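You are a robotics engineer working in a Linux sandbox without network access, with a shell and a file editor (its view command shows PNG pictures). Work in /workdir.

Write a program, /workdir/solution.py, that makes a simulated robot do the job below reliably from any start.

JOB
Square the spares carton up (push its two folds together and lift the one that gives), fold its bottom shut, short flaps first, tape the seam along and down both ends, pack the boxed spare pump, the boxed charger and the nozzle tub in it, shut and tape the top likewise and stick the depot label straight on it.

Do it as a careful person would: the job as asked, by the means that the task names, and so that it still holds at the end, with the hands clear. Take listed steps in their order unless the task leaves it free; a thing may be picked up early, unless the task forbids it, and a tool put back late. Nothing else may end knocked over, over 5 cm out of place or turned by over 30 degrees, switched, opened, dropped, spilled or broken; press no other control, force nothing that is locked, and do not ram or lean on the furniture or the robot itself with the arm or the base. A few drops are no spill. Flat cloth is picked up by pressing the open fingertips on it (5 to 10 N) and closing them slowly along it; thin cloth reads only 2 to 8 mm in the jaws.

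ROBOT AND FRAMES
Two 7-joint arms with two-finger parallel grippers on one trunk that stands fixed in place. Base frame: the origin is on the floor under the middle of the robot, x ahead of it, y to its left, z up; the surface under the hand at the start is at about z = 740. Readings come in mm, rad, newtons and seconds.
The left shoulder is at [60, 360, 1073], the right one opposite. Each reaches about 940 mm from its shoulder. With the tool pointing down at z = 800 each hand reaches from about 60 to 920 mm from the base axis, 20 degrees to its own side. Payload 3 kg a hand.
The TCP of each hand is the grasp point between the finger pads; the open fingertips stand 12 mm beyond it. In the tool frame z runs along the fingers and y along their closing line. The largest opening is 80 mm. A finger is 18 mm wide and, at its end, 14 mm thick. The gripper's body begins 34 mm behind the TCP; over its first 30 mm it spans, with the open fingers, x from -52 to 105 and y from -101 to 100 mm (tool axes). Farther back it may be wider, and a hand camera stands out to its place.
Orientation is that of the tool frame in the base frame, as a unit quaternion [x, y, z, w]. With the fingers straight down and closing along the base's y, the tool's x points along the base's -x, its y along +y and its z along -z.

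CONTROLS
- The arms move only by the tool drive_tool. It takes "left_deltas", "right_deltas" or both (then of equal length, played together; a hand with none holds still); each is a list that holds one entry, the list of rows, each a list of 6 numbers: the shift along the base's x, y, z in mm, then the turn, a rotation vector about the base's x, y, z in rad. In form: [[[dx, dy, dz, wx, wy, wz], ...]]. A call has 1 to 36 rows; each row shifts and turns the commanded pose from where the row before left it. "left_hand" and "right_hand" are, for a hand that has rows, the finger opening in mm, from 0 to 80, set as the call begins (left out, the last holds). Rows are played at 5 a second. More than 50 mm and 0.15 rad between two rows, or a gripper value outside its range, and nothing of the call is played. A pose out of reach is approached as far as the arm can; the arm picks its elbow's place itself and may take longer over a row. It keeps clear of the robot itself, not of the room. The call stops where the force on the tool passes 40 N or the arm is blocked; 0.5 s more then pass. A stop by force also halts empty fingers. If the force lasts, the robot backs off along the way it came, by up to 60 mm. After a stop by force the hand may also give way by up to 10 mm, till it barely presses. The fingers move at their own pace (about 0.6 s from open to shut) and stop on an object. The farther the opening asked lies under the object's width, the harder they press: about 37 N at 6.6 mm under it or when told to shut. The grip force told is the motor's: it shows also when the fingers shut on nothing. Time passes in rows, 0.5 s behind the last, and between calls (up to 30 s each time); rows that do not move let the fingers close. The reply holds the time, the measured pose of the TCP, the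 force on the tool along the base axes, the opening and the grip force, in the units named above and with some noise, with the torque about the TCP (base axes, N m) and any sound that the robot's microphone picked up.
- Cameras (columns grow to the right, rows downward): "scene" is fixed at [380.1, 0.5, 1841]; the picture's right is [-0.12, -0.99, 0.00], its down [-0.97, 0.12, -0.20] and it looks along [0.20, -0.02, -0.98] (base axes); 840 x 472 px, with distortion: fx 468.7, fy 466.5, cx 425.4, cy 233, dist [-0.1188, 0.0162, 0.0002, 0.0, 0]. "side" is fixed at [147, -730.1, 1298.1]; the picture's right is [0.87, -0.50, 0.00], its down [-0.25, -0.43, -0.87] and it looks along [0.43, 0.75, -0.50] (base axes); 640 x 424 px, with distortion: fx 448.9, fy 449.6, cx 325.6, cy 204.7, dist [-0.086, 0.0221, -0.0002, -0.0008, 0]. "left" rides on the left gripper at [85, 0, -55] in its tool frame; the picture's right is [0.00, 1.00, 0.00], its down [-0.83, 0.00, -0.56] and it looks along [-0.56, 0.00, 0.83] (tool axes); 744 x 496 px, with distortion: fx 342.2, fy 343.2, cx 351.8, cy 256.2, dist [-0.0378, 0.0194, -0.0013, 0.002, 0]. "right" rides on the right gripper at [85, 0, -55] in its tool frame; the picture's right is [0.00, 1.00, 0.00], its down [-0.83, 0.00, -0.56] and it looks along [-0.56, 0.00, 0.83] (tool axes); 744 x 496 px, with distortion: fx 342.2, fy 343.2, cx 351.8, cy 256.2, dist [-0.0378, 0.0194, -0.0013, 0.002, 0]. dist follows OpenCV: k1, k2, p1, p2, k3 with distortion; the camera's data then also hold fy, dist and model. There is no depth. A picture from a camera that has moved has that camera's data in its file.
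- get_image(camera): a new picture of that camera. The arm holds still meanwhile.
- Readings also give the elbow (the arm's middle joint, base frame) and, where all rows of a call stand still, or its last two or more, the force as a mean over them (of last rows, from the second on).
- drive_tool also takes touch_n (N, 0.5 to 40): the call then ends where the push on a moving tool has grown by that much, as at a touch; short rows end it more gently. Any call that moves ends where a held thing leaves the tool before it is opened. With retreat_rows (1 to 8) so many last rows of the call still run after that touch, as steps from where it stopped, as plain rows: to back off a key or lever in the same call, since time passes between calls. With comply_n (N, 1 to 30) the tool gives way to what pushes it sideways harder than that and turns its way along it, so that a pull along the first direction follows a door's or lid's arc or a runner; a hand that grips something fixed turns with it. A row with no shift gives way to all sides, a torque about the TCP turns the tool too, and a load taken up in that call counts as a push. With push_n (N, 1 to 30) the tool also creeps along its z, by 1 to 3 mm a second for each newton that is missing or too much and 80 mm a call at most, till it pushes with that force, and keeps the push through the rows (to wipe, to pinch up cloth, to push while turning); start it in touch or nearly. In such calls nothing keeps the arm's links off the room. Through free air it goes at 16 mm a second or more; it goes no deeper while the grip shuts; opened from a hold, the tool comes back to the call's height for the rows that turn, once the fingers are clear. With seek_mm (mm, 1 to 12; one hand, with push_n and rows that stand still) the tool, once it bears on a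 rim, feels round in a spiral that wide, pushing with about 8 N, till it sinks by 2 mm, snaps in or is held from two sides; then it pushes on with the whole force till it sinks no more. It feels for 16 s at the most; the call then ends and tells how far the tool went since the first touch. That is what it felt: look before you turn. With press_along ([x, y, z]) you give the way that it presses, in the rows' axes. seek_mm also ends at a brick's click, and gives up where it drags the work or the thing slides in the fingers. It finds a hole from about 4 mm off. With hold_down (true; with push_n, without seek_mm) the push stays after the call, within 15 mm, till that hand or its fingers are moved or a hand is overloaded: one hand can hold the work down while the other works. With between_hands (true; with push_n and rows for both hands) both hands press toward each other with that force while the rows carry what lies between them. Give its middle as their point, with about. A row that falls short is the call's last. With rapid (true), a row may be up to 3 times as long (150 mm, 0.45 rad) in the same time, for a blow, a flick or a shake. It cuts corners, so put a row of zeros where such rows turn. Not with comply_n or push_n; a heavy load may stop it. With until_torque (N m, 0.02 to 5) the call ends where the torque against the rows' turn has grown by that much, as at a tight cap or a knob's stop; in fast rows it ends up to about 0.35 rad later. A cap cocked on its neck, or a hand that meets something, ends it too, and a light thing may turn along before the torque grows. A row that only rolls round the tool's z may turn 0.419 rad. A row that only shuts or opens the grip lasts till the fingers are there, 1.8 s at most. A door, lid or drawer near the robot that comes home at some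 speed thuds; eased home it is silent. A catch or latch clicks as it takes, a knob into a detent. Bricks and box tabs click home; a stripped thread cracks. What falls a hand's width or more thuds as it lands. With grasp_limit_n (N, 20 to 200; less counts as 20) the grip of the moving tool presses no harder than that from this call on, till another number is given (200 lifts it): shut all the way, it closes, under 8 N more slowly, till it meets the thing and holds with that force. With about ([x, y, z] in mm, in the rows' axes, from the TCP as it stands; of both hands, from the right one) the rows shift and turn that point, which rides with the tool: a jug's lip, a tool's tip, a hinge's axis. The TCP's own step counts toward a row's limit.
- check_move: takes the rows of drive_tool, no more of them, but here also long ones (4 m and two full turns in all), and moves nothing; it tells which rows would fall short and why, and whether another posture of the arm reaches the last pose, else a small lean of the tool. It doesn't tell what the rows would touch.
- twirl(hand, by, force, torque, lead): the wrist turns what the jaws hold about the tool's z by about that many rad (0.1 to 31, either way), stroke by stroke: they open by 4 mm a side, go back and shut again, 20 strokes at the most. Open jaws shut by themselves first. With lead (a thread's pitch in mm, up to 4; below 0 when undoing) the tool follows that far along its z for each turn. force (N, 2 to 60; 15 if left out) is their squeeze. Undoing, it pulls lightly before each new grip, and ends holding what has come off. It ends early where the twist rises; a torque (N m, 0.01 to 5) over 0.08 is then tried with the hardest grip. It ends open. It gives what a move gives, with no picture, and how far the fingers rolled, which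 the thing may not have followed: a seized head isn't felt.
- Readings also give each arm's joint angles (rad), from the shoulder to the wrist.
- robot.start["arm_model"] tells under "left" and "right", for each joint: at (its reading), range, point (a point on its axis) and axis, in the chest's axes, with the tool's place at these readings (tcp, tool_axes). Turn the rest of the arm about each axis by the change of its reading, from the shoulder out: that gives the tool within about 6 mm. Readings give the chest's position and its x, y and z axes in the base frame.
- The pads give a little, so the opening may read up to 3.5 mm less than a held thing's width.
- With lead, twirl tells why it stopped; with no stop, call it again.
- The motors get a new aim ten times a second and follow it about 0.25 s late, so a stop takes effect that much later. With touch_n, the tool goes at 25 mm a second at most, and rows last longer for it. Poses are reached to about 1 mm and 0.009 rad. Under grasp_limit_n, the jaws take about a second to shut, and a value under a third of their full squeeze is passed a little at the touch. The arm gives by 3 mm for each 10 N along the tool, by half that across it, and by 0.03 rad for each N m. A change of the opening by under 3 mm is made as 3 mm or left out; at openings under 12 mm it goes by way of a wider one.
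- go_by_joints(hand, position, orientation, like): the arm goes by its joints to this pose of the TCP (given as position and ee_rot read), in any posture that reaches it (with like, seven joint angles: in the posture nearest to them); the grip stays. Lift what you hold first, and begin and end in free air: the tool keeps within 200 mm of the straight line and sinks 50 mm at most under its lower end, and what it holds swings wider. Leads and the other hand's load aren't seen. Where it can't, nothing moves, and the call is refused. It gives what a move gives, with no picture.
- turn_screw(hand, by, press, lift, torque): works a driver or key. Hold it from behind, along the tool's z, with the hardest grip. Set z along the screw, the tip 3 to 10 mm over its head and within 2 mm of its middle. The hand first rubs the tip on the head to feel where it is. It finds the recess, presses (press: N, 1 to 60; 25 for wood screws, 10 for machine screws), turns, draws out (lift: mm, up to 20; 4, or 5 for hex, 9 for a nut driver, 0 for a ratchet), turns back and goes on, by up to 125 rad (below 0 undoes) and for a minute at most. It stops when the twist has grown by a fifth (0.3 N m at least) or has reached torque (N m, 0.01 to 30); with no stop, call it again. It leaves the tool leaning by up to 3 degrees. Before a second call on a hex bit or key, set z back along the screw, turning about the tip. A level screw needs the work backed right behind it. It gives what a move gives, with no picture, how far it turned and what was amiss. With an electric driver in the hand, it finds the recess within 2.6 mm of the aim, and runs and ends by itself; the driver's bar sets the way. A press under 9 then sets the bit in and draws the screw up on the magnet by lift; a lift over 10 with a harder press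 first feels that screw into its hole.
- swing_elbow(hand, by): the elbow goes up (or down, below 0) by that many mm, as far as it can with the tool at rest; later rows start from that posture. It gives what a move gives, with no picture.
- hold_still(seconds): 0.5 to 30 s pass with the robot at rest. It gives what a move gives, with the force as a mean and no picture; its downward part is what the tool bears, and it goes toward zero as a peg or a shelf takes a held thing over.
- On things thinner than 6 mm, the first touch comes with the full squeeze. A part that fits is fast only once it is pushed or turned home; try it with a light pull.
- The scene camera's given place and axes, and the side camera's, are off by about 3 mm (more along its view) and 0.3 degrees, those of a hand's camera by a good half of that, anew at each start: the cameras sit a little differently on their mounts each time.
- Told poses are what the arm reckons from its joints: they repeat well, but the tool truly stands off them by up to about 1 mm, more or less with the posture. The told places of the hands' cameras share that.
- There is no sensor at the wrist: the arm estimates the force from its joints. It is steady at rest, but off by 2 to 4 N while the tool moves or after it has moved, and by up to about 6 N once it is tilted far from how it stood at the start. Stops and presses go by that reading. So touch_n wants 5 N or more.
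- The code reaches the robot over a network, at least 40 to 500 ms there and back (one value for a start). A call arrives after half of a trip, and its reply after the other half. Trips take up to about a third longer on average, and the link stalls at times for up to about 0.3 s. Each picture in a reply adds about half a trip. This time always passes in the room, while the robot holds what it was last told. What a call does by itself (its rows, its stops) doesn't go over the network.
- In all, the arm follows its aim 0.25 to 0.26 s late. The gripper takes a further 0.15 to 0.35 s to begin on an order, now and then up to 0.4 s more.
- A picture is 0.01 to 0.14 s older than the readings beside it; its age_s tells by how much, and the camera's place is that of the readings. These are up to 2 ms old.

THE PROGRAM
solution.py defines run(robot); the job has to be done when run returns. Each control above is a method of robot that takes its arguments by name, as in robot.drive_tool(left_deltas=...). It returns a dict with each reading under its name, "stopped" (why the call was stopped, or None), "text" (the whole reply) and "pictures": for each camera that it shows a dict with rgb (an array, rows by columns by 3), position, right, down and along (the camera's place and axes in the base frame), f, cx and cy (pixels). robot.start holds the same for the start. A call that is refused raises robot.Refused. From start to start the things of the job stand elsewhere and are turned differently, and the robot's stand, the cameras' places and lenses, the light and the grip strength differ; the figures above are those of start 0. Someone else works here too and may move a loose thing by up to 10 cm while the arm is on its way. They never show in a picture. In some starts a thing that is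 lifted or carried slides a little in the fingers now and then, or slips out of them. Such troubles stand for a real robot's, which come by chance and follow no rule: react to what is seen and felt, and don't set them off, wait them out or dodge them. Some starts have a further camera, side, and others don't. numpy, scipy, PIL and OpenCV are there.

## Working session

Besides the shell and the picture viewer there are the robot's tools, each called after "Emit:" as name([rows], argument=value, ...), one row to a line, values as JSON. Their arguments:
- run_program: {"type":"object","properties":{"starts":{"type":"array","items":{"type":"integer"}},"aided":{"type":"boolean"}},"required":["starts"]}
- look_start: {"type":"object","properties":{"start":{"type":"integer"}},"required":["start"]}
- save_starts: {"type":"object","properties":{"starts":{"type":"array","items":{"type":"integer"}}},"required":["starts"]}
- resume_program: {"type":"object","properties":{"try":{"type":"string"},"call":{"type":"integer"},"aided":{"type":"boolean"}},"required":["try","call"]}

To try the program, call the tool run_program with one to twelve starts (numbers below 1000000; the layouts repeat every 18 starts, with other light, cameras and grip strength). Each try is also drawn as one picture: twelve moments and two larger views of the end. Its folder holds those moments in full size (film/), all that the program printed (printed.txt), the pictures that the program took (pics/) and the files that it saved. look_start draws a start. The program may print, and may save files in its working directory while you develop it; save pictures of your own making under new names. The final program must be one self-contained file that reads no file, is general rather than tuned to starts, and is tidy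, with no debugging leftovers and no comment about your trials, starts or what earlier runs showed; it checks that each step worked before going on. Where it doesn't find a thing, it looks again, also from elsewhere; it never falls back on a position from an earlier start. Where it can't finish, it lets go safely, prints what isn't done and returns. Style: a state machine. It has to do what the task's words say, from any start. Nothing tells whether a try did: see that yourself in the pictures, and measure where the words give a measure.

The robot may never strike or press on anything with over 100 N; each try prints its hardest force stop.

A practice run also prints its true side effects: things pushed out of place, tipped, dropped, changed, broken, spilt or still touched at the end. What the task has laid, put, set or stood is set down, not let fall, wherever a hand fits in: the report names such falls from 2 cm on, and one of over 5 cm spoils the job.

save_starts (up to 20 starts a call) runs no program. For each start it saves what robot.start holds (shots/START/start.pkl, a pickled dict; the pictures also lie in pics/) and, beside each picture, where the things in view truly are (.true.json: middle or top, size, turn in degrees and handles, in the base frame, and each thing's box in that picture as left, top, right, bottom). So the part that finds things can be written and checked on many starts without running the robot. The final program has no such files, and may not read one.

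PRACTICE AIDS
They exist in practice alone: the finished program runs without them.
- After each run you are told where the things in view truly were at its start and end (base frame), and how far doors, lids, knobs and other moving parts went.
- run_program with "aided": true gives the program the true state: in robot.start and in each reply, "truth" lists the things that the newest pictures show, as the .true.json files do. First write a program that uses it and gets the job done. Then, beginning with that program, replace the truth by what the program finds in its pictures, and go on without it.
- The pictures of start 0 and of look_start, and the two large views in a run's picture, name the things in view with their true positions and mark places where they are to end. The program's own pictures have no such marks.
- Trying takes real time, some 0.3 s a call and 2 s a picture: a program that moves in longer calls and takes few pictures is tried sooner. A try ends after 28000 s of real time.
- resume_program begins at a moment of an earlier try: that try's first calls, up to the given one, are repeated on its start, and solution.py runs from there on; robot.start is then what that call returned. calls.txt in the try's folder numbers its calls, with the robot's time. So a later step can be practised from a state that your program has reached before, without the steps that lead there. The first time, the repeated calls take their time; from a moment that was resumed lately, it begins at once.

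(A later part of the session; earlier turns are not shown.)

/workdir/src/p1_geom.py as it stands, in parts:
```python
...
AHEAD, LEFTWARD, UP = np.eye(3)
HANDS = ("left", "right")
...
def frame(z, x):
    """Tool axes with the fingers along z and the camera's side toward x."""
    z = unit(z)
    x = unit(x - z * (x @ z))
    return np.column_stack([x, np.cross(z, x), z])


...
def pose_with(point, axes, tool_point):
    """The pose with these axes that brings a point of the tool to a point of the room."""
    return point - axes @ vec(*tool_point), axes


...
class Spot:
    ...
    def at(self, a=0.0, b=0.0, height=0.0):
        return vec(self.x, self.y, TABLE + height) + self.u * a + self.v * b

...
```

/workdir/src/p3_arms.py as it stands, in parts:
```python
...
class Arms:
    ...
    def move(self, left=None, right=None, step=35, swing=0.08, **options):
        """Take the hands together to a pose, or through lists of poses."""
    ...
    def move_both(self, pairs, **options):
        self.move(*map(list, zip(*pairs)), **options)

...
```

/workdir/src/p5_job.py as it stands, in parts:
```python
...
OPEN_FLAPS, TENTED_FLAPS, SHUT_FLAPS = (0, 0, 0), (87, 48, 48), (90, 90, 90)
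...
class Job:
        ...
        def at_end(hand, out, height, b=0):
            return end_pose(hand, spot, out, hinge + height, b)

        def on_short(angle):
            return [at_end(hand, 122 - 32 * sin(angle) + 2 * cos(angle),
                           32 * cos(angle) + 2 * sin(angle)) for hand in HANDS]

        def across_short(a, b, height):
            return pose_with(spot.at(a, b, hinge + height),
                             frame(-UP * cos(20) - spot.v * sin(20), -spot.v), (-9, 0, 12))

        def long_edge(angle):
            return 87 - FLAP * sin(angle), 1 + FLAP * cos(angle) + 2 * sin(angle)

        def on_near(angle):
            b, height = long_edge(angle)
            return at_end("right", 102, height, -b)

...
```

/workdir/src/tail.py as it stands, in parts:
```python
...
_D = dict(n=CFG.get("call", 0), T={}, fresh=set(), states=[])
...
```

```bash
cd /workdir; cat src/p5_job.py
```

```text
# ---------------------------------------------------------------- the job

class State(Enum):
    SURVEY = auto()
    ARRANGE = auto()
    FETCH_TUB = auto()
    SQUARE_UP = auto()
    STAND_UP = auto()
    FOLD = auto()
    TAKE_GUN = auto()
    TAPE = auto()
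    RETURN_GUN = auto()
    CHECK_TAPE = auto()
    TURN_OVER = auto()
    PACK = auto()
    TAKE_LABEL = auto()
    STICK_LABEL = auto()
    CHECK_LABEL = auto()
    DONE = auto()


OPEN_FLAPS, TENTED_FLAPS, SHUT_FLAPS = (0, 0, 0), (87, 48, 48), (90, 90, 90)
VIEWPOINTS = ((590, 0), (670, -70), (520, 70), (640, 90))


class Job:
    """Each state is the method of its name: it acts, checks, and returns the next state."""

    def __init__(self, robot):
        self.arms = Arms(robot)
        self.things = {}
        self.edge = None
        self.carton = None
        self.shear = 2.0
        self.rim = None
        self.flaps = OPEN_FLAPS
        self.gun_home = None
        self.to_pack = ["pump", "charger", "tub"]

    # ---- looking

    def look(self):
        return [self.arms.look(hand) for hand in HANDS]

    def overviews(self):
        """Pairs of views of the whole table, each from another place."""
        for x, dy in VIEWPOINTS:
            for hand, y in zip(HANDS, (130, -370)):
                self.arms.travel(hand, survey_pose(x, y + dy), POSTURE_DOWN)
            yield self.look()

    def search(self, name):
        for views in self.overviews():
            spot = find_thing(name, views, self.things[name], 350)
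            if spot:
                self.things[name] = spot
                return
        raise Trouble(f"the {name} is nowhere to be seen")

    def approach(self, name, plan, hover):
        """Hover over a thing until it is seen to lie where the planned grasp expects it."""
        for _ in range(4):
            expected = self.things[name]
            grasp = plan(expected)
            hover(grasp)
            spot = find_thing(name, [self.arms.look(grasp.hand)], expected, 110)
            if spot is None:
                self.raise_hand(grasp.hand)
                self.search(name)
                continue
            twist = wrap(spot.yaw - expected.yaw, 180)
            self.things[name] = spot = replace(spot, yaw=expected.yaw + twist)
            if spot.distance(expected) < 10 and abs(twist) < 6:
                place = spot.to_room(expected.to_own(grasp.pose[0]))
                return replace(grasp, pose=(place, turn(UP, twist) @ grasp.pose[1]))
            self.raise_hand(grasp.hand)
        raise Trouble(f"the {name} is not seen well enough to be taken")

    def sight_lying(self):
        self.arms.move(*fold_poses(self.carton, 20, 150 + 170 * sin(self.shear)),
                       left_hand=80, right_hand=80)
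        found = fit_lying(self.look(), self.carton, self.shear)
        if found is None:
            self.raise_hands()
            found = next(filter(None, (find_lying(views, self.carton)
                                       for views in self.overviews())), None)
            if found:
                self.carton, self.shear = found
            raise Trouble("the carton does not lie where it did")
        self.carton, self.shear = found

    def watch_pose(self, hand):
        return end_pose(hand, self.carton, 250, self.rim + 150 + 50 * cos(self.flaps[1]))

    def sight_standing(self):
        """Measure the standing carton from both ends; gives the views."""
        for hand in HANDS:
            self.arms.travel(hand, self.watch_pose(hand), POSTURE_AT_END[hand])
        self.arms.move(**self.arms.aim, left_hand=80, right_hand=80)
        views = self.look()
        found = fit_standing(views, self.carton, self.rim, self.flaps)
        if found is None:
            raise Trouble("the carton does not stand where it did")
        self.carton, self.flaps = found
        return views

    def raise_hand(self, hand):
        place, axes = self.arms.aim[hand]
        rise = max(TABLE + (self.rim or 100) + 160 - place[2], 0)
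        self.arms.move_one(hand, (place + UP * rise, axes))

    def raise_hands(self):
        for hand in HANDS:
            self.raise_hand(hand)

    # ---- making room

    def survey(self):
        wanted = {"label": Spot(720, 130), "pump": Spot(600, 170), "charger": Spot(600, 200),
                  "gun": Spot(650, -520), "tub": Spot(750, -180)}
        for views in self.overviews():
            self.edge = self.edge or find_table_edge(views)
            if self.carton is None:
                self.carton, self.shear = find_lying(views, Spot(620, -150)) or (None, 2.0)
            for name in wanted.keys() - self.things.keys():
                spot = find_thing(name, views, wanted[name], 300)
                if spot:
                    self.things[name] = spot
            if self.edge and self.carton and len(self.things) == len(wanted):
                return State.ARRANGE
        raise Trouble("not all things of the job are in sight")

    def arrange(self):
        """Slide the flat carton square to the robot, to where both folds are free."""
        def press(spot, height):
            return top_pose("left", spot, -20, height), top_pose("right", spot, 255, height + 1)

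        self.sight_lying()
        path = plan_flat(self.things, self.edge, self.carton)
        self.arms.move_both([press(self.carton, 120), press(self.carton, 25)])
        self.arms.move(*press(self.carton, 6), step=5)
        self.arms.move_both([press(spot, 6) for spot in path], step=10, swing=0.03)
        self.carton = path[-1]
        self.arms.move(*press(self.carton, 120))
        self.sight_lying()
        if self.carton.distance(path[-1]) > 15 or abs(self.carton.yaw - path[-1].yaw) > 5:
            raise Trouble("the flat carton did not follow the fingers")
        return State.FETCH_TUB

    def fetch_tub(self):
        """Draw the tub nearer if it stands too far off to be lifted into the carton."""
        arms = self.arms
        early = self.rim is None
        carton = plan_standing(self.things, self.edge, LOW_RIM) if early else self.carton
        others = blocks_of(self.things, ["tub"])
        later = others + [standing_block(carton, LOW_RIM + FLAP)]
        now = others + [flat_block(self.carton)] if early else later
        if plan_grasp("tub", self.things["tub"], later).gap < 15:
            def over(pose):
                return shifted(pose, UP * 50 - pose[1][:, 2] * 70)

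            def hover(grasp):
                other = HANDS[grasp.hand == "left"]
                arms.travel(other, survey_pose(450, -430 * SIDE[other]), POSTURE_DOWN)
                high = shifted(grasp.pose, unit(SHOULDER[grasp.hand] - grasp.pose[0]) * 200 + UP * 170)
                arms.travel(grasp.hand, high, POSTURE_FLIPPED)
                arms.move_one(grasp.hand, over(grasp.pose), 72)

            self.raise_hands()
            grasp = self.approach("tub", lambda spot: plan_far_grasp(spot, now), hover)
            hand, tub = grasp.hand, self.things["tub"]
            goal = plan_tub_spot(tub, later, now)
            if goal is None:
                raise Trouble("there is no room to stand the tub")
            arms.move_one(hand, grasp.pose, step=12)
            if arms.grip(hand, 0, limit=20) < 35:
                raise Trouble("the fingers missed the tub")
            end = shifted(grasp.pose, goal.at() - tub.at())
            arms.move_one(hand, [shifted(grasp.pose, UP * 3), shifted(end, UP * 3), end], step=12)
            self.things["tub"] = goal
            arms.grip(hand, 72)
            arms.move_one(hand, over(end), step=20)
            self.things["tub"] = find_tub([arms.look(hand)], goal, 200) or goal
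            arms.move_one(hand, shifted(over(end), UP * 130 - AHEAD * 80))
            arms.travel(hand, survey_pose(450, -430 * SIDE[hand]), POSTURE_DOWN)
        return State.SQUARE_UP if early else State.PACK

    # ---- squaring up

    def square_up(self):
        self.sight_lying()
        if self.shear < 8:
            self.push_folds()
            self.sight_lying()
            if self.shear < 6:
                raise Trouble("no fold gave")
        if self.shear < 48:
            self.lift_fold()
            self.sight_lying()
        if self.shear < 48:
            raise Trouble("the carton fell flat again")
        return State.STAND_UP

    def push_folds(self):
        """Push the two folds together and raise the one that gives, until it stays ajar."""
        arms, spot = self.arms, self.carton

        def raised(shear):
            return (backstop_pose(spot, shear),
                    top_pose("right", spot, 116 + 170 * cos(shear) + 3 * sin(shear),
                             170 * sin(shear) - 3, lean=-12, corner=-9))

        arms.move_both([fold_poses(spot, 9, 120), fold_poses(spot, 9, 20)],
                       left_hand=40, right_hand=40)
        arms.move_both([fold_poses(spot, 9, 2), fold_poses(spot, -12, 2),
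                        fold_poses(spot, -12, 2, lift=10)], step=4)
        arms.move_both([raised(shear) for shear in (15, 25, 35, 45, 55, 62)], step=10)
        arms.move_both([raised(shear) for shear in (55, 45, 35, 25, 12)], step=15)
        arms.move(right=shifted(raised(12)[1], spot.u * 15))
        self.shear = 12.0

    def lift_fold(self):
        """Swing the open fold up past square, so that the carton springs back less."""
        arms, spot, start = self.arms, self.carton, self.shear
        arms.move(backstop_pose(spot, start, 3, 60), straddle_pose(spot, start, 15, 70),
                  left_hand=40, right_hand=80)
        arms.move(backstop_pose(spot, start, 3), straddle_pose(spot, start, 15, 6), step=15)
        arms.move_both([(backstop_pose(spot, shear), straddle_pose(
            spot, shear, *(vec(-5, 6) * np.interp(shear, (60, 80), (1, 0)))))
            for shear in np.linspace(start, 90, 10)], step=9)
        arms.move(right=straddle_pose(spot, 90, 0, -7), step=4)
        arms.move(left=[top_pose("left", spot, a, height)
                        for a, height in ((-185, 60), (-220, 120), (-350, 280))])
        arms.move(right=[straddle_pose(spot, shear, 0, -6) for shear in range(95, 126, 5)], step=10)
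        arms.move(right=[straddle_pose(spot, shear, 0, -4 if shear > 75 else 5)
                         for shear in range(120, 54, -5)], step=15)
        arms.move(right=[straddle_pose(spot, 55, 40, 30), straddle_pose(spot, 55, 50, 110)], step=15)
        self.shear = 58.0

    def stand_up(self):
        """Squeeze the carton square between the hands and stand it on its top flaps."""
        arms, spot = self.arms, self.carton
        goal = plan_standing(self.things, self.edge, TALL_RIM)
        for hand, pose in zip(HANDS, sheared_clamp(spot, self.shear, 80, 170)):
            arms.travel(hand, pose, (*POSTURE_AT_END[hand][:6], -0.2))
        arms.move_both([sheared_clamp(spot, self.shear, 35, 60), sheared_clamp(spot, self.shear, 20)],
                       left_hand=44, right_hand=44)
        arms.move_both([sheared_clamp(spot, shear, 1) for shear in np.linspace(self.shear, 90, 6)],
                       step=8)
        arms.move(*sheared_clamp(spot, 90, -6), step=3)
        self.check_squeeze()
        arms.move(*sheared_clamp(spot, 90, -6, 72), step=15)
        start, end = spot.moved(0, -4), goal.moved(0, 45.5)
        arms.move_both([clamp_poses(start.toward(end, k), 208, 90 * k - 45, HALF_LENGTH - 6, 14)
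                        for k in np.linspace(0, 1, 25)])
        arms.move(*stood_clamp(goal, -6), step=10)
        self.carton, self.rim = goal, TALL_RIM
        arms.move(*stood_clamp(goal, 10), step=3)
        arms.move_both([stood_clamp(goal, 18, 40), stood_clamp(goal, 90, 200)])
        self.sight_standing()
        return State.FOLD

    def check_squeeze(self):
        squeeze = (self.arms.force("right") - self.arms.force("left")) @ self.carton.u / 2
        if squeeze < 4:
            raise Trouble("the carton is not felt between the hands")

    # ---- folding

    def fold(self):
        """Fold the short flaps in and the long ones over them; they spring up to a low tent."""
        arms, spot, hinge = self.arms, self.carton, self.rim - 3

        def at_end(hand, out, height, b=0):
            return end_pose(hand, spot, out, hinge + height, b)

        def on_short(angle):
            return [at_end(hand, 122 - 32 * sin(angle) + 2 * cos(angle),
                           32 * cos(angle) + 2 * sin(angle)) for hand in HANDS]

        def across_short(a, b, height):
            return pose_with(spot.at(a, b, hinge + height),
                             frame(-UP * cos(20) - spot.v * sin(20), -spot.v), (-9, 0, 12))

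        def long_edge(angle):
            return 87 - FLAP * sin(angle), 1 + FLAP * cos(angle) + 2 * sin(angle)

        def on_near(angle):
            b, height = long_edge(angle)
            return at_end("right", 102, height, -b)

        def on_far(angle, lift=0):
            b, height = long_edge(angle)
            return pose_with(spot.at(-30, b, hinge + height + lift), frame(-UP, -spot.v), (0, 0, 12))

        arms.move(*[at_end(hand, 150, 32) for hand in HANDS], left_hand=60, right_hand=60)
        arms.move_both([on_short(angle) for angle in range(0, 106, 15)], step=5)
        arms.move(left=[at_end("left", 110, 35), at_end("left", 170, 120),
                        across_short(-30, 5, 130)], left_hand=80)
        arms.move(left=across_short(-20, 5, 60), step=15)
        arms.move(left=[across_short(-8, 7, 35), across_short(0, 18, 2)], step=8)
        arms.move(right=[at_end("right", 110, 15), at_end("right", 150, 40),
                         at_end("right", 150, 105, -87), at_end("right", 102, 100, -87)],
                  right_hand=0, step=20)
        arms.move(right=[on_near(angle) for angle in range(0, 91, 9)], step=7)
        arms.move(left=[across_short(0, 15, 20), across_short(-30, 10, 115), on_far(0, 18)], step=20)
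        arms.move(left=[on_far(angle) for angle in range(0, 65, 8)], step=7)
        arms.move(right=[at_end("right", 102, 30, -2), at_end("right", 102, 75, -20),
                         at_end("right", 200, 150)], step=20)
        arms.move(left=[on_far(78), on_far(90)], step=7)
        arms.move(left=[on_far(70), on_far(45, 33), on_far(45, 120)], step=15)
        self.flaps = TENTED_FLAPS
        self.sight_standing()
        if min(self.flaps[1:]) < 30:
            raise Trouble("a long flap is still open")
        return State.TAKE_GUN

    # ---- taping

    def take_gun(self):
        arms = self.arms

        def hover(grasp):
            arms.travel("right", shifted(grasp.pose, UP * 300), POSTURE_OVER_GUN)
            arms.move(right=shifted(grasp.pose, UP * 120), right_hand=80)

        pose = self.approach("gun", lambda spot: Grasp("right", gun_grasp(spot)), hover).pose
        self.gun_home = self.gun_home or self.things["gun"]
        arms.move(right=shifted(pose, UP * 50), right_hand=50)
        arms.move(right=pose, step=12)
        if not 18 < arms.grip("right", 0) < 26:
            raise Trouble("the fingers missed the gun's handle")
        arms.move(right=shifted(pose, UP * 20), step=5)
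        arms.move(right=shifted(pose, UP * 300), step=20)
        arms.travel("right", taping_pose(self.carton, 200, self.rim + 60, 165), POSTURE_TAPING)
        return State.TAPE

    def tape(self):
        """Lay one strip: up the right end, along the seam and down the left end."""
        arms, spot, top = self.arms, self.carton, self.rim + 3

        def roller(a, height, slant):
            return taping_pose(spot, a, top + height, slant)

        def holding(a, height, lean):
            return top_pose("left", spot, a, top + height, lean, corner=9)

        self.look()
        arms.move(left=[holding(-150, 130, 11), holding(-95, 70, 11)], left_hand=80)
        arms.move(left=holding(-95, -8, 11), step=12)
        arms.move(right=[roller(190, 0, 185), roller(160, -52, 212), roller(142, -52, 212)],
                  step=20, swing=0.06)
        wall = self.press_roller(lambda a: roller(a, -52, 212), 142, -1)
        arms.heard = ""
        arms.move(right=roller(wall, -25, 212), step=4)
        arms.move(right=roller(wall, -6, 195), step=4, swing=0.04)
        arms.move(right=[roller(wall - 2, 2, 190), roller(wall - 8, 7, 185), roller(105, 7, 180)],
                  step=3, swing=0.04)
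        arms.move(right=[roller(70, 7, 178), roller(40, 7, 178)], step=8, swing=0.04)
        arms.move(left=[holding(-100, 50, 11), holding(-250, 130, 11), holding(-450, 250, 8)], step=25)
        arms.move(right=[roller(0, 7, 168), roller(-60, 7, 148), roller(-108, 7, 130),
                         roller(-112, 7, 115)], step=10, swing=0.05)
        crossing = [top_pose("left", spot, a, top + height, 8, b)
                    for a, b, height in ((-400, 45, 250), (-150, 60, 240), (50, 20, 160))]
        arms.move(left=crossing + [holding(45, 20, 8)], step=25)
        arms.move(left=holding(45, -11, 8), step=5)
        arms.move(right=[roller(-128, 8, 115), roller(-142, 8, 115), roller(-144, -16, 118)], step=5)
        wall = self.press_roller(lambda a: roller(a, -16, 118), -144, 1)
        arms.move(right=roller(wall, -58, 118), step=3)
        arms.move(right=roller(wall - 3, -58, 140), swing=0.05)
        arms.move(right=roller(-195, -55, 125), step=10)
        self.flaps = SHUT_FLAPS
        arms.move(left=crossing[::-1] + [top_pose("left", spot, -520, top + 250, 8)], step=25)
        arms.move(right=[roller(-195, 40, 130), roller(-100, 80, 165), roller(200, 60, 165)],
                  step=25, swing=0.06)
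        return State.RETURN_GUN

    def press_roller(self, pose_at, a, way):
        """Advance the roller along the carton until it presses on the wall; gives where."""
        arms = self.arms
        arms.pause()
        rest = arms.force("right")
        for _ in range(14):
            a += 2.5 * way
            arms.move(right=[pose_at(a)] * 4)
            if (rest - arms.force("right")) @ self.carton.u * way > 9 or arms.width("right") > 24.5:
                return a
        raise Trouble("the roller does not meet the carton")

    def return_gun(self):
        arms, pose = self.arms, gun_grasp(self.gun_home)
        arms.travel("right", shifted(pose, UP * 300), POSTURE_OVER_GUN)
        arms.move(right=shifted(pose, UP * 30), step=25)
        arms.move(right=pose, step=6)
        arms.grip("right", 50)
        self.things["gun"] = self.gun_home
        arms.move(right=shifted(pose, UP * 300))
        return State.CHECK_TAPE

    def check_tape(self):
        self.sight_standing()
        return State.TURN_OVER if self.rim == TALL_RIM else State.TAKE_LABEL

    # ---- packing

    def turn_over(self):
        """Take the carton between the hands, turn it upright and set it down."""
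        arms, spot = self.arms, self.carton
        goal = plan_standing(self.things, self.edge, LOW_RIM)
        arms.move_both([turning_clamp(spot, 270, roll, 70) for roll in range(0, -181, -15)],
                       swing=0.1, left_hand=64, right_hand=64)
        arms.move_both([turning_clamp(spot, height, -180, gap) for height, gap in ((180, 18), (111, 12))],
                       step=25)
        arms.move(*turning_clamp(spot, 111, -180, -7.5), step=4)
        self.check_squeeze()
        arms.move(*turning_clamp(spot, 185, -180, -7.5), step=15)
        arms.move_both([turning_clamp(spot.toward(goal, k), 185, 180 * k - 180, -7.5)
                        for k in np.linspace(0, 1, 49)])
        arms.move(*turning_clamp(goal, 77, 0, -7.5), step=10)
        self.carton, self.rim, self.flaps = goal, LOW_RIM, OPEN_FLAPS
        arms.move(*turning_clamp(goal, 77, 0, 8), step=3)
        arms.move_both([turning_clamp(goal, 110, 0, 18), turning_clamp(goal, 250, 0, 90)], step=20)
        self.sight_standing()
        return State.PACK

    def pack(self):
        """Put the next item in: the pump to the right, the charger to the left, the tub between."""
        arms, spot, name = self.arms, self.carton, self.to_pack[0]
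        _, width, height = BOXES[name]
        side, tip, offset = {"pump": (1, 10, 24), "charger": (-1, 6, 20), "tub": (0, 0, 0)}[name]
        blocks = blocks_of(self.things, [name]) + [standing_block(spot, LOW_RIM + FLAP)]

        def aloft(pose):
            return vec(*pose[0][:2], TABLE + 245), pose[1]

        def hover(grasp):
            other = HANDS[grasp.hand == "left"]
            arms.travel(other, survey_pose(430, -480 * SIDE[other]), POSTURE_DOWN)
            arms.travel(grasp.hand, aloft(grasp.pose),
                        (*POSTURE_DOWN[:6], -np.radians(grasp.yaw) * SIDE[grasp.hand]))
            arms.move_one(grasp.hand, shifted(grasp.pose, UP * 110), 76)

        def inside(a, level, lean=0):
            return (spot.at(side * a, 17, level),
                    turn(spot.v, -side * lean) @ downward(spot.yaw + 90, 8))

        grasp = self.approach(name, lambda item: plan_grasp(name, item, blocks), hover)
        hand = grasp.hand
        arms.move_one(hand, [shifted(grasp.pose, UP * 50), grasp.pose], step=15)
        if abs(arms.grip(hand, 0, limit=20) - width) > 5:
            raise Trouble(f"the fingers missed the {name}")
        arms.move_one(hand, aloft(grasp.pose), step=20)
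        start, end = Spot(*grasp.pose[0][:2], grasp.yaw), spot.moved(0, 17, 90)
        carry = [start.toward(end, k) for k in np.linspace(0, 1, 7)[1:]]
        arms.move_one(hand, [(place.at(height=255), downward(place.yaw, 8)) for place in carry])
        floor = height - 1.5 + width / 2 * sin(tip)
        arms.move_one(hand, inside(0, floor + 25), step=15)
        arms.move_one(hand, inside(offset, floor + 12, tip), step=6, swing=0.05)
        arms.move_one(hand, inside(offset, floor + 1, tip), step=3)
        arms.grip(hand, width + 14)
        arms.move_one(hand, inside(offset - 6, height + 32, tip), step=8)
        if side:
            arms.move_one(hand, inside(-16, height + 32), 0, step=8, swing=0.05)
            arms.move_one(hand, [inside(-21, height - 4, -6), inside(10, height - 4)],
                          step=5, swing=0.04)
            for opening in (30, 55, 78):
                arms.move_one(hand, arms.aim[hand], opening)
        arms.move_one(hand, [inside(0, 80), inside(0, 260)], 76, step=18)
        arms.look(hand)
        del self.things[self.to_pack.pop(0)]
        self.sight_standing()
        return State.PACK if self.to_pack else State.FOLD

    # ---- labelling

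    def take_label(self):
        return State.DONE


def run(robot):
    job, state = Job(robot), State.SURVEY
    while state is not State.DONE:
        state = getattr(job, state.name.lower())()
```

```bash
cd /workdir; cat src/p2_see.py; cat src/tail.py build.py lg.sh
```

```text
# ---------------------------------------------------------------- seeing

class View:
    """One undistorted picture with its camera and its colour classes."""

    def __init__(self, picture):
        self.lens = np.array([[picture["f"], 0, picture["cx"]],
                              [0, picture.get("fy", picture["f"]), picture["cy"]], [0, 0, 1]])
        self.axes = np.array([picture[key] for key in ("right", "down", "along")], float)
        self.place = vec(*picture["position"])
        raw = np.ascontiguousarray(picture["rgb"], np.float32)
        dist = vec(*picture.get("dist", [0] * 5))
        self.rgb = cv2.GaussianBlur(cv2.undistort(raw, self.lens, dist), (0, 0), 0.7)
        inside = cv2.undistort(np.ones(raw.shape[:2], np.float32), self.lens, dist) > 0.99
        self.clear = cv2.erode(inside.astype(np.uint8), np.ones((5, 5), np.uint8))
        self.log = np.log(self.rgb + 4)
        red, green, blue = np.moveaxis(self.log, 2, 0)
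        redness, yellowness = red - green, green - blue
        self.red = (redness > 0.45) & (yellowness < 0.3)
        self.yellow = (yellowness > 0.8) & (redness > -0.05) & (redness < 0.3)
        self.green = (redness < -0.2) & (yellowness > 0.03)
        self.brown = (redness > 0.02) & (yellowness > 0.13) & (red - blue > 0.22) & ~self.red
        self.tape = self.brown & (red - blue > 0.8) & (redness > 0.22)
        self.card = self.brown & ~self.yellow & ~self.tape
        self.grey = (abs(redness) < 0.2) & (abs(yellowness) < 0.14)

    def project(self, points):
        rays = (points - self.place) @ self.axes.T
        rays[..., 2] = np.maximum(rays[..., 2], 5)
        return (rays / rays[..., 2:]) @ self.lens[:2].T

    def cover(self, solids):
        """The pixels that these convex solids, each given by its corners, cover."""
        mask = np.zeros(self.clear.shape, np.uint8)
        for corners in solids:
            if ((corners - self.place) @ self.axes[2]).max() > 5:
                hull = cv2.convexHull((self.project(corners) * 16).astype(np.int32))
                cv2.fillConvexPoly(mask, hull, 1, shift=4)
        return mask

    def hide(self, solids):
        self.clear &= 1 - self.cover(solids)

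    def share(self, mask, solids):
        """The share of the solids' visible pixels that lie in the mask."""
        return cv2.mean(mask.astype(np.uint8), self.cover(solids) & self.clear)[0]

    def flatten(self, image, corner, row_step, column_step, shape):
        """Resample an image on a plane of the room."""
        plane = np.column_stack([column_step, row_step, corner - self.place])
        return cv2.warpPerspective(np.asarray(image, np.float32), self.lens @ self.axes @ plane,
                                   shape[::-1], flags=cv2.INTER_LINEAR | cv2.WARP_INVERSE_MAP)

    def plan(self, image, spot, height, cells, grain):
        """An image as seen from above: rows run along the spot's u, columns along its v."""
        corner = spot.at(-cells * grain, -cells * grain, height)
        return self.flatten(image, corner, spot.u * grain, spot.v * grain, (2 * cells + 1,) * 2)

    def votes(self, mask):
        """1 in the mask, -1 outside it and 0 where the view is blocked."""
        return (mask * np.float32(2) - 1) * self.clear


def mount_error(view, pose, opening):
    """How far a hand's camera sits from its told place, in tool axes, by the pads' dark rims."""
    rim = [(9.2, z, 0.8, 0) for z in np.linspace(-3, 7, 12)]
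    rim += [(7.2 - t, -6.9 - 0.96 * t, 0.55, -0.55) for t in np.linspace(0, 7, 12)]
    errors = cuboid(*[np.arange(-7, 7.1, 0.5)] * 3)
    light = cv2.GaussianBlur(view.log[:, :, 0], (0, 0), 2)

    def brightness(side):
        points = np.array([(9, s * (opening / 2 + y + side * dy), z + side * dz)
                           for y, z, dy, dz in rim for s in (-1, 1)])
        pixels = view.project(pose[0] + (points - errors[:, None]) @ pose[1].T)
        return cv2.remap(light, pixels.astype(np.float32), None, cv2.INTER_LINEAR).mean(axis=1)

    contrast = brightness(1) - brightness(-1)
    return errors[contrast >= contrast.max() - 0.03].mean(axis=0)


def fit_outline(views, masks, model, guess, steps):
    """The numbers, sought from the guess, for which the model's outline best fills the masks."""
    votes = [view.votes(mask) for view, mask in zip(views, masks)]

    def misfit(numbers):
        solids = model(*numbers)
        covers = [view.cover(solids) for view in views]
        return -sum(cv2.mean(v, c)[0] * cv2.countNonZero(c) for v, c in zip(votes, covers))

    best = vec(*guess)
    for scale in (1, -0.4):
        simplex = np.vstack([best, best + np.diag(steps) * scale])
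        best = minimize(misfit, best, method="Nelder-Mead", options=dict(
            initial_simplex=simplex, xatol=0.15, fatol=10, maxfev=80 * len(guess))).x
    return [float(number) for number in best]


def filled(views, masks, solids):
    """The share of the solids' visible pixels, over all views, that lie in the masks."""
    covers = [(view.cover(solids) & view.clear) > 0 for view in views]
    return sum(m[c].sum() for m, c in zip(masks, covers)) / (sum(c.sum() for c in covers) + 50)


def patch_mean(image, grain, length, width, a=0.0, b=0.0):
    """For each cell of a plan, the mean over a rectangle that lies (a, b) away from it."""
    size = [2 * int(side / grain / 2) + 1 for side in (width, length)]
    shift = np.float32([[1, 0, -b / grain], [0, 1, -a / grain]])
    return cv2.warpAffine(cv2.blur(image, size), shift, image.shape[1::-1])


def best_spot(rate, middle, yaws, cells, grain):
    """The spot, and its score, where the plans made by rate(spot) peak."""
    found = []
    for yaw in yaws:
        spot = replace(middle, yaw=float(yaw))
        _, score, _, (column, row) = cv2.minMaxLoc(rate(spot))
        found.append((spot.moved((row - cells) * grain, (column - cells) * grain), score))
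    return max(found, key=lambda entry: entry[1])


def find_blob(views, masks, height, patches, middle, span, yaws, grain):
    """Where some rectangles (length, width, a, b) collect the most votes."""
    cells = int(span / grain)
    votes = [view.votes(mask) for view, mask in zip(views, masks)]

    def rate(spot):
        plan = np.clip(sum(view.plan(v, spot, height, cells, grain)
                           for view, v in zip(views, votes)), -1, 1)
        return sum(patch_mean(plan, grain, *patch) for patch in patches) / len(patches)

    return best_spot(rate, middle, yaws, cells, grain)


def find_table_edge(views):
    """The x of the table's near edge."""
    rows = sum(view.flatten(view.green, vec(200, -700, TABLE), 2 * AHEAD, 4 * LEFTWARD, (250, 260))
               for view in views).clip(0, 1).mean(axis=1)
    return 200.0 + 2 * int(np.argmax(rows > 0.25)) if rows.max() > 0.25 else None


def fit_lying(views, spot, shear):
    """Spot and shear angle of the lying carton, or None if it is not about there."""
    masks = [view.card for view in views]
    x, y, yaw, shear = fit_outline(
        views, masks, lambda x, y, yaw, shear: lying_panels(Spot(x, y, yaw), abs(shear)),
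        (spot.x, spot.y, spot.yaw, shear), (8, 8, 2, 6))
    spot, shear = Spot(x, y, yaw), abs(shear)
    return (spot, shear) if filled(views, masks, lying_panels(spot, shear)) > 0.88 else None


def find_lying(views, middle):
    spot, score = find_blob(views, [view.card for view in views], 10, [(410, 270, 0, 0)],
                            middle, 600, range(-150, -29, 5), 5)
    return fit_lying(views, spot.moved(-85), 2) if score > 0.4 else None


def find_gun(views, middle, span):
    masks = [view.red for view in views]
    patches = [(120, 18, -89, -15.5), (52, 52, 35, 10)]
    spot, score = find_blob(views, masks, 46, patches, middle, span + 160, range(-90, 91, 5), 3)
    if score < 0.4:
        return None
    spot = Spot(*fit_outline(views, masks, lambda *numbers: gun_parts(Spot(*numbers)),
                             (spot.x, spot.y, spot.yaw), (4, 4, 2)))
    return spot if filled(views, masks, gun_parts(spot)) > 0.7 else None


def find_tub(views, middle, span):
    masks = [view.yellow for view in views]
    width, _, height = BOXES["tub"]
    spot, score = find_blob(views, masks, height, [(40, 40, 0, 0)], middle, span + 60, [0], 2)
    if score < 0.2:
        return None

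    def lid(x, y):
        return [Spot(x, y).to_room(drum(0, 0, width / 2, (height - 8, height)))]

    x, y = fit_outline(views, masks, lid, (spot.x, spot.y), (3, 3))
    return Spot(x, y) if filled(views, masks, lid(x, y)) > 0.55 else None


def find_printed(view, name, middle, span):
    """The printed top of the pump's or the charger's box, or the label: (spot, score)."""
    length, width, height = BOXES[name]
    light = view.log[:, :, 0]

    def outline(spot, cells, grain):
        plan = cv2.GaussianBlur(view.plan(view.log, spot, height, cells, grain), (0, 0), 1 / grain)
        seen = view.plan(view.clear, spot, height, cells, grain)
        seen = (patch_mean(seen, grain, 8, 8) > 0.99)[:, :, None]
        along, across = (slope * seen / grain for slope in np.gradient(plan, axis=(0, 1)))
        sides = [patch_mean(along, grain, 0, width - 6, s * length / 2, 0) for s in (-1, 1)]
        sides += [patch_mean(across, grain, length - 6, 0, 0, s * width / 2) for s in (-1, 1)]
        steps = [np.linalg.norm(side, axis=2) for side in sides]
        return np.prod([step / (step + 0.04) for step in steps], axis=0) ** 0.25

    def printed(spot, cells, grain):
        plan = view.plan(light, spot, height, cells, grain)
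        operation = cv2.MORPH_TOPHAT if name == "pump" else cv2.MORPH_BLACKHAT
        ink = np.minimum(cv2.morphologyEx(plan, operation, np.ones((5, 5), np.uint8)), 0.5)
        halves = [patch_mean(ink, grain, length * 0.35, width * 0.7, s * length * 0.18)
                  for s in (-1, 1)]
        ground = view.green if name == "pump" else view.grey & (light > 4.7)
        ground = view.plan(ground & view.clear, spot, height, cells, grain)
        margin = sum(patch_mean(ground, grain, 4, width - 6, s * (length / 2 - 4), 0)
                     + patch_mean(ground, grain, length - 6, 4, 0, s * (width / 2 - 4))
                     for s in (-1, 1)) / 4
        return np.minimum(np.minimum(*halves) / 0.08, 1) * margin * outline(spot, cells, grain)

    cells = int(span + length) // 2
    spot, score = best_spot(lambda s: printed(s, cells, 2), middle, range(-90, 90, 4), cells, 2)
    window = np.zeros((281, 281), np.float32)
    window[132:149, 132:149] = 1
    spot, _ = best_spot(lambda s: outline(s, 140, 0.5) * window, spot,
                        spot.yaw + np.arange(-4, 4.1, 0.5), 140, 0.5)
    return spot, score


def find_thing(name, views, middle, span):
    """The spot of a named thing within a span of the middle, or None."""
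    if name == "gun":
        return find_gun(views, middle, span)
    if name == "tub":
        return find_tub(views, middle, span)
    for view in views:
        spot, score = find_printed(view, name, middle, span)
        if score > {"pump": 0.52, "charger": 0.74, "label": 0.4}[name]:
            return spot
    return None


def fit_standing(views, spot, rim, flaps):
    """Spot and flap angles (short, near, far) of the standing carton, or None."""
    masks = [view.brown & ~view.yellow for view in views]

    def model(x, y, yaw, *angles):
        return standing_panels(Spot(x, y, yaw), rim, *np.clip(angles, -30, 90))

    x, y, yaw = fit_outline(views, masks, lambda *place: model(*place, *flaps),
                            (spot.x, spot.y, spot.yaw), (10, 10, 3))
    numbers = fit_outline(views, masks, model, (x, y, yaw, *flaps), (2, 2, 1, -12, -12, -12))
    if filled(views, masks, model(*numbers)) < 0.75:
        return None
    return Spot(*numbers[:3]), np.clip(numbers[3:], -30, 90)




# ================= development tail (not part of the final program)
import sys, pickle, base64, time, traceback, builtins
np.set_printoptions(precision=1, suppress=True, linewidth=220)
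_log = open("log.txt", "w")
def _p(*a): builtins.print(*a, file=_log, flush=True)
_D = dict(n=CFG.get("call", 0), T={}, fresh=set(), states=[])
def _I(v): return "(" + ",".join("%d" % round(float(a)) for a in v) + ")"
def _upd(r):
    _D["fresh"] = set()
    for t in r.get("truth", []): _D["T"][t["name"]] = t; _D["fresh"].add(t["name"])
def _truth():
    T, F = _D["T"], _D["fresh"]; o = []
    if "spares carton" in F: t = T["spares carton"]; o.append("C%s y%d t%d" % (_I(t["centre"]), t["yaw"], t["tilt"]))
    o += ["".join(w[0] for w in n.split()[2:]) + "=%d" % t["now"] for n, t in sorted(T.items())
          if "now" in t and n in F and ("left wall" in n or ("flap" in n and abs(t["now"]) > 3))]
    return " ".join(o)
def _where():
    f = sys._getframe(2)
    while f and not isinstance(f.f_locals.get("self"), Job) and f.f_code.co_name != "experiment": f = f.f_back
    return "%s:%d" % (f.f_code.co_name, f.f_lineno - f.f_code.co_firstlineno) if f else "?"
class _Robot:
    def __init__(s, r): s.r = r; s.Refused = r.Refused; s.start = r.start; _upd(r.start)
    def __getattr__(s, name):
        def f(**kw):
            r = getattr(s.r, name)(**kw); _upd(r)
            if name in ("get_image", "check_move"): return r
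            _D["n"] += 1
            o = ["#%d %.0fs %s" % (_D["n"], r["time"], _where())]
            for h in HANDS:
                o.append("%s%s f%s w%.1f" % (h[0].upper(), _I(r[h + "_position"]), _I(r[h + "_contact_force"]), r[h + "_gripper_width"]))
            o += [l for l in r["text"].splitlines() if "heard" in l]
            _p(*o, "|", _truth(), "| q", *[np.round(r[h + "_joint angles"], 2).tolist() for h in HANDS], "|", *[
                "%s%s y%d t%d" % (n.split()[-1], _I(t["centre"]), t["yaw"], t.get("tilt", 0)) for n, t in _D["T"].items() if n in _D["fresh"] and n.split()[-1] in ("gun", "pump", "charger", "tub", "label")])
            if r["stopped"]: _p("!STOP", r["stopped"][:150])
            return r
        return f
def _show(v):
    if isinstance(v, Spot): return "S(%.1f,%.1f,%.1f)" % (v.x, v.y, v.yaw)
    if isinstance(v, Grasp): return "G(%s %s gap %d yaw %d along %d)" % (v.hand, _I(v.pose[0]), v.gap, v.yaw, v.along)
    if isinstance(v, (tuple, list)): return " ".join(_show(a) for a in v[-4:])
    if isinstance(v, float): return "%.2f" % v
    return str(v).replace("\n", "")
def _trace(name):
    g = globals()[name]
    def f(*a, **k):
        t = time.process_time(); r = g(*a, **k)
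        key = a[0] if isinstance(a[0], str) else "carton" if name.startswith("fi") and "gun" not in name else ""
        tr = [(_I(v["centre"]), v["yaw"]) for n, v in _D["T"].items() if n.split()[-1] == key]
        _p("  >", name, key, _show(r), *tr, "%.1fs" % (time.process_time() - t)); return r
    globals()[name] = f
for _n in CFG["trace"]:
    if _n in globals(): _trace(_n)
def _enc(v):
    if isinstance(v, Spot): return ("__S", v.x, v.y, v.yaw)
    if isinstance(v, State): return ("__E", v.name)
    if isinstance(v, dict): return {k: _enc(a) for k, a in v.items()}
    return v
def _dec(v):
    if isinstance(v, tuple) and v and isinstance(v[0], str) and v[0] == "__S": return Spot(*v[1:])
    if isinstance(v, tuple) and v and isinstance(v[0], str) and v[0] == "__E": return State[v[1]]
    if isinstance(v, dict): return {k: _dec(a) for k, a in v.items()}
    return v
class _End(BaseException): pass
def _state(name):
    g = getattr(Job, name)
    def f(self):
        if CFG.get("state"):
            s = pickle.loads(base64.b64decode(CFG.pop("state")))
            self.__dict__.update(_dec(s["job"])); self.arms.aim = s["aim"]; self.arms.mount = s["mount"]
            if "experiment" in globals(): experiment(self); raise _End
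            return State[CFG.get("goto") or s["name"].upper()]
        _D["states"].append(dict(name=name, n=_D["n"], job=pickle.loads(pickle.dumps(_enc({k: v for k, v in self.__dict__.items() if k != "arms"}))), aim=dict(self.arms.aim), mount=dict(self.arms.mount)))
        pickle.dump(_D["states"], open("states.pkl", "wb"))
        _p("==", len(_D["states"]) - 1, name, "call", _D["n"], "grip", self.arms.reply.get("right_grip_force"))
        if name == CFG.get("until") and len(_D["states"]) > 1: raise _End
        try: return g(self)
        except Trouble as e: _p("!TROUBLE", name, str(e)[:150]); raise
    setattr(Job, name, f)
for _s in State:
    if hasattr(Job, _s.name.lower()): _state(_s.name.lower())
_run = run
def run(robot):
    try: _run(_Robot(robot))
    except _End: pass
    except Trouble as e: _p("!END", e)
    except Exception: _p("!CRASH", traceback.format_exc())
#!/usr/bin/env python3
"""build.py [final] [from=RUN:INDEX] [until=state] [goto=STATE] [x=file]"""
import sys,glob,pickle,base64
A=dict(a.split('=') if '=' in a else (a,1) for a in sys.argv[1:])
src=''.join(open(f).read() for f in sorted(glob.glob('/workdir/src/p[1-9]_*.py')))
if 'final' not in A:
    C=dict(trace='find_thing fit_lying fit_standing plan_flat plan_standing plan_far_grasp plan_tub_spot mount_error find_table_edge fit_held_gun tape_cover fit_held_label'.split(),until=A.get('until'),goto=A.get('goto'))
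    if 'from' in A:
        r,i=A['from'].split(':'); d=glob.glob('/workdir/runs/'+r+'*')[0]; s=pickle.load(open(d+'/states.pkl','rb'))[int(i)]
        C.update(call=s['n'],state=base64.b64encode(pickle.dumps(s)).decode()); print('resume',d.split('/')[-1],'call',s['n'],s['name'])
    src+='\n\nCFG = %r\n'%C+open('/workdir/src/tail.py').read()
    if 'x' in A: src+=open(A['x']).read()
open('/workdir/solution.py','w').write(src); compile(src,'solution.py','exec')
#!/bin/bash
# lg.sh RUNPREFIX [regex] [fields]: log lines
for d in runs/$1*; do echo "--- $d"; grep -E "${2:-^[^#]}" $d/log.txt | cut -d'|' -f${3:-1,2}; done
```

```bash
cd /workdir; ./lg.sh 048 '.' 1,2,3 | tail -32; ls runs/048_start32 runs/048_start32/film; tail -5 runs/048_start32/calls.txt | cut -c1-600
```

```text
#21 73s lift_fold:12 L(498,132,1031) f(1,-1,0) w40.0 R(495,-202,881) f(0,0,1) w80.0 | C(497,-210,742) y-90 t0 lw=130 | q [0.09, -0.12, 0.38, 2.31, 0.06, 0.95, -1.14] [-0.02, 0.09, 0.35, 2.55, 0.49, 0.47, -0.11] 
#22 77s lift_fold:13 L(498,132,1031) f(0,0,1) w40.0 R(494,-397,892) f(0,2,1) w80.0 | C(497,-210,742) y-90 t0 lw=57 | q [0.09, -0.12, 0.38, 2.31, 0.06, 0.95, -1.14] [-0.24, 0.02, 0.1, 2.57, 0.44, 0.63, -0.5] 
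#23 80s lift_fold:15 L(498,132,1031) f(2,-1,0) w40.0 R(494,-446,996) f(0,0,1) w80.0 | C(497,-210,742) y-90 t0 lw=57 | q [0.09, -0.12, 0.38, 2.31, 0.06, 0.95, -1.14] [-0.31, -0.18, 0.03, 2.47, 0.32, 0.95, -0.47] 
#24 86s sight_lying:1 L(495,-68,1046) f(2,0,-2) w80.0 R(494,-537,1047) f(0,-2,0) w80.0 | C(497,-210,742) y-90 t0 lw=57 | q [0.29, 0.24, 0.52, 1.86, -0.13, 1.08, -0.72] [-0.33, -0.24, 0.0, 2.42, -0.26, 0.9, -1.74] 
  > fit_lying carton S(496.1,-211.1,-90.2) 55.67 ('(497,-210,742)', -90.0) 0.1s
== 4 stand_up call 24 grip 0.1
  > plan_standing  S(520.0,-230.0,-90.0) 1.6s
#25 92s stand_up:5 L(490,-54,1023) f(1,2,1) w80.0 R(494,-537,1047) f(0,-2,0) w80.0 | C(497,-210,742) y-90 t0 lw=57 | q [-0.28, 0.17, 0.89, 2.34, 2.06, 0.87, -0.27] [-0.33, -0.24, 0.0, 2.42, -0.26, 0.9, -1.74] 
#26 94s stand_up:5 L(491,-54,1023) f(1,2,2) w80.0 R(489,-525,1024) f(1,1,2) w80.0 | C(497,-210,742) y-90 t0 lw=57 | q [-0.28, 0.17, 0.89, 2.34, 2.06, 0.87, -0.27] [-0.43, 0.3, -0.38, 2.11, 1.05, 1.91, -0.22] 
#27 96s stand_up:6 L(491,-113,854) f(0,2,2) w44.0 R(488,-465,853) f(0,2,2) w44.0 | C(497,-210,742) y-90 t0 lw=57 | q [-0.01, 0.76, 0.7, 2.09, 2.14, 0.79, -0.73] [-0.4, 0.6, -0.28, 2.16, 1.15, 1.71, -0.51] 
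#28 100s stand_up:8 L(491,-72,876) f(-1,2,1) w44.0 R(488,-350,876) f(0,1,2) w44.0 | C(497,-210,742) y-90 t0 lw=89 | q [-0.1, 0.64, 0.71, 2.21, 2.09, 0.84, -0.66] [-0.26, 0.42, -0.18, 2.4, 1.31, 1.55, -0.5] 
#29 102s stand_up:10 L(491,-74,876) f(-1,14,3) w44.0 R(488,-349,876) f(0,-10,2) w44.0 | C(497,-210,742) y-90 t0 lw=89 | q [-0.1, 0.64, 0.71, 2.2, 2.09, 0.83, -0.66] [-0.26, 0.42, -0.18, 2.4, 1.32, 1.55, -0.5] 
#30 104s stand_up:12 L(492,-74,946) f(2,14,0) w44.0 R(489,-349,948) f(2,-9,2) w44.0 | C(497,-210,813) y-90 t1 lw=89 | q [-0.17, 0.45, 0.81, 2.26, 2.1, 0.81, -0.52] [-0.26, 0.21, -0.19, 2.46, 1.28, 1.56, -0.35] 
#31 109s stand_up:14 L(569,-92,949) f(0,14,-1) w44.0 R(568,-368,949) f(1,-10,1) w44.0 | C(435,-229,941) y-90 t90 lw=89 | q [-0.12, 0.71, 0.72, 1.88, 1.4, 0.91, 1.5] [-0.18, 0.54, -0.23, 1.93, 1.08, 1.85, 1.33] 
#32 111s stand_up:16 L(570,-92,882) f(1,16,3) w44.0 R(568,-367,884) f(0,-9,8) w43.6 | C(435,-230,876) y-90 t90 lw=90 | q [-0.1, 0.86, 0.69, 1.83, 1.37, 0.88, 1.41] [-0.2, 0.68, -0.21, 1.88, 1.09, 1.8, 1.24] 
#33 113s stand_up:18 L(567,-82,881) f(1,3,1) w44.0 R(567,-378,881) f(0,1,2) w44.0 | C(434,-230,876) y-90 t90 lw=89 | q [-0.12, 0.85, 0.69, 1.85, 1.37, 0.9, 1.4] [-0.21, 0.7, -0.22, 1.86, 1.08, 1.82, 1.24] 
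#34 115s stand_up:19 L(568,-2,1081) f(0,2,0) w44.0 R(568,-459,1081) f(1,2,2) w44.0 | C(434,-230,876) y-90 t90 lw=89 | q [-0.38, 0.32, 0.77, 2.05, 1.39, 1.16, 1.7] [-0.32, 0.43, -0.28, 1.74, 1.02, 2.1, 1.52] 
#35 117s sight_standing:3 L(520,29,1137) f(1,3,0) w44.0 R(567,-458,1082) f(2,0,2) w44.0 | C(434,-230,876) y-90 t90 lw=89 | q [0.25, -0.1, 0.11, 2.28, 1.53, 1.11, 1.02] [-0.32, 0.43, -0.28, 1.74, 1.02, 2.11, 1.51] 
#36 119s sight_standing:3 L(520,29,1139) f(0,2,1) w44.0 R(520,-489,1139) f(1,3,2) w44.0 | C(434,-230,876) y-90 t90 lw=89 | q [0.25, -0.1, 0.11, 2.28, 1.52, 1.12, 1.03] [-0.51, 0.14, -0.16, 1.94, 0.96, 1.96, 0.81] 
#37 120s sight_standing:4 L(520,29,1139) f(0,2,1) w80.0 R(520,-489,1138) f(1,2,2) w80.0 | C(434,-230,876) y-90 t90 lw=89 | q [0.25, -0.1, 0.11, 2.28, 1.52, 1.12, 1.03] [-0.51, 0.14, -0.16, 1.94, 0.96, 1.96, 0.82] 
  > fit_standing carton S(520.3,-229.7,-89.8) [0.1 0.2 1.1] ('(434,-230,876)', -90.0) 0.4s
== 5 fold call 37 grip 0.1
#38 123s fold:26 L(520,-70,967) f(1,3,1) w60.0 R(521,-388,968) f(1,2,2) w60.0 | C(434,-230,876) y-90 t90 lw=89 | q [0.36, 0.33, 0.22, 2.16, 1.81, 0.94, 0.65] [-0.39, 0.27, -0.08, 2.22, 1.04, 1.61, 0.56] 
#39 128s fold:27 L(519,-131,932) f(1,2,6) w60.0 R(522,-328,930) f(1,4,8) w60.0 | C(435,-230,876) y-90 t90 lbf=97 lw=90 rbf=101 | q [0.42, 0.49, 0.26, 2.01, 1.89, 0.86, 0.59] [-0.32, 0.31, -0.02, 2.29, 1.14, 1.49, 0.51] 
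#40 134s fold:28 L(521,-200,1066) f(1,1,1) w80.0 R(521,-328,930) f(2,2,7) w60.0 | C(435,-230,876) y-90 t90 lbf=48 lw=90 rbf=102 | q [0.74, 0.94, 0.16, 0.63, 0.14, 1.81, 0.88] [-0.32, 0.31, -0.02, 2.29, 1.14, 1.49, 0.51] 
#41 136s fold:30 L(521,-209,996) f(0,0,0) w80.0 R(521,-328,930) f(2,3,8) w60.0 | C(435,-230,876) y-90 t90 lbf=48 lw=90 rbf=102 | q [0.74, 0.92, 0.16, 0.84, 0.14, 1.62, 0.85] [-0.32, 0.31, -0.02, 2.29, 1.14, 1.49, 0.51] 
#42 139s fold:31 L(533,-228,939) f(0,2,2) w80.0 R(522,-328,930) f(1,3,7) w60.0 | C(436,-230,876) y-90 t90 lbf=90 lw=90 rbf=102 | q [0.8, 1.2, 0.06, 0.47, 0.2, 1.7, 0.84] [-0.32, 0.31, -0.02, 2.29, 1.14, 1.49, 0.51] 
#43 142s fold:32 L(533,-228,940) f(1,0,3) w80.0 R(434,-341,1034) f(0,3,3) w0.0 | C(436,-230,876) y-90 t90 lbf=89 lw=90 rbf=89 | q [0.8, 1.2, 0.06, 0.47, 0.19, 1.7, 0.84] [-0.38, -0.12, -0.08, 2.54, 1.03, 1.62, 0.64] 
#44 148s fold:35 L(533,-229,939) f(0,-1,2) w79.6 R(520,-342,940) f(4,2,11) w0.0 | C(433,-230,876) y-91 t90 bbf=-3 fbf=90 lbf=90 lw=90 rbf=90 | q [0.8, 1.2, 0.06, 0.47, 0.19, 1.7, 0.84] [-0.33, 0.29, -0.04, 2.28, 1.12, 1.52, 0.52] 
#45 148s fold:36 L(532,-229,947) f(0,0,-1) w80.0 R(520,-341,940) f(4,2,10) w0.0 | C(433,-230,876) y-91 t90 fbf=90 lbf=90 lw=90 rbf=90 | q [0.79, 1.18, 0.13, 0.5, 0.14, 1.7, 0.85] [-0.33, 0.29, -0.04, 2.28, 1.12, 1.52, 0.52] 
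!TROUBLE fold the left hand fell short by 122 mm
!END the left hand fell short by 122 mm
runs/048_start32:
calls.txt
film
film.png
log.txt
pics
printed.txt
solution.py
states.pkl

runs/048_start32/film:
00_0s.png
01_18s.png
02_30s.png
03_35s.png
04_49s.png
05_65s.png
06_80s.png
07_92s.png
08_109s.png
09_115s.png
10_134s.png
11_148s.png
55 135.8 s drive_tool
56 138.8 s drive_tool
57 142.2 s drive_tool
58 147.5 s drive_tool
59 148.4 s drive_tool
```

```bash
cd /workdir; head -12 runs/048_start32/calls.txt; cat runs/048_start32/printed.txt | head
python3 - <<'E'
import re
p='src/tail.py'; s=open(p).read()
s=s.replace('''            if name in ("get_image", "check_move"): return r
            _D["n"] += 1
''','''            _D["n"] += 1
            if name in ("get_image", "check_move"): return r
''')
open(p,'w').write(s)
p='src/p5_job.py'; s=open(p).read()
a=s.index('        def on_near(angle):'); b=s.index('        self.flaps = TENTED_FLAPS')
s=s[:a]+'''        def on_near(angle):
            b, height = long_edge(angle)
            return at_end("left", 102, height, -b)

        def on_far(angle, lift=0):
            b, height = long_edge(angle)
            return pose_with(spot.at(30, b, hinge + height + lift), frame(-UP, -spot.v), (0, 0, 12))

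        arms.move(*[at_end(hand, 150, 32) for hand in HANDS], left_hand=60, right_hand=60)
        arms.move_both([on_short(angle) for angle in range(0, 106, 15)], step=5)
        arms.move(right=[at_end("right", 110, 35), at_end("right", 170, 120),
                         across_short(30, 5, 130)], right_hand=80)
        arms.move(right=across_short(20, 5, 60), step=15)
        arms.move(right=[across_short(8, 7, 35), across_short(0, 18, 2)], step=8)
        arms.move(left=[at_end("left", 110, 15), at_end("left", 150, 40),
                        at_end("left", 150, 105, -87), at_end("left", 102, 100, -87)],
                  left_hand=0, step=20)
        arms.move(left=[on_near(angle) for angle in range(0, 91, 9)], step=7)
        arms.move(right=[across_short(0, 15, 20), across_short(30, 10, 115), on_far(0, 18)], step=20)
        arms.move(right=[on_far(angle) for angle in range(0, 65, 8)], step=7)
        arms.move(left=[at_end("left", 102, 30, -2), at_end("left", 102, 75, -20),
                        at_end("left", 200, 150)], step=20)
        arms.move(right=[on_far(78), on_far(90)], step=7)
        arms.move(right=[on_far(70), on_far(45, 33), on_far(45, 120)], step=15)
'''+s[b:]
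open(p,'w').write(s)
E
grep -n "get_image" runs/048_start32/calls.txt | tr '\n' ';'
```

```text
1 3.1 s go_by_joints
2 6.1 s go_by_joints
3 6.3 s get_image
4 6.8 s get_image
5 18.5 s drive_tool
6 18.6 s get_image
7 18.9 s get_image
8 23.1 s drive_tool
9 24.6 s drive_tool
10 28.4 s drive_tool
11 29.9 s drive_tool
12 32.1 s drive_tool
3:3 6.3 s get_image;4:4 6.8 s get_image;6:6 18.6 s get_image;7:7 18.9 s get_image;13:13 32.3 s get_image;14:14 32.6 s get_image;16:16 35.1 s get_image;17:17 35.3 s get_image;24:24 51.5 s get_image;25:25 51.8 s get_image;35:35 85.6 s get_image;36:36 85.9 s get_image;50:50 120.5 s get_image;51:51 120.8 s get_image;
```

```bash
cd /workdir; ./build.py
```

```text
(no output)
```

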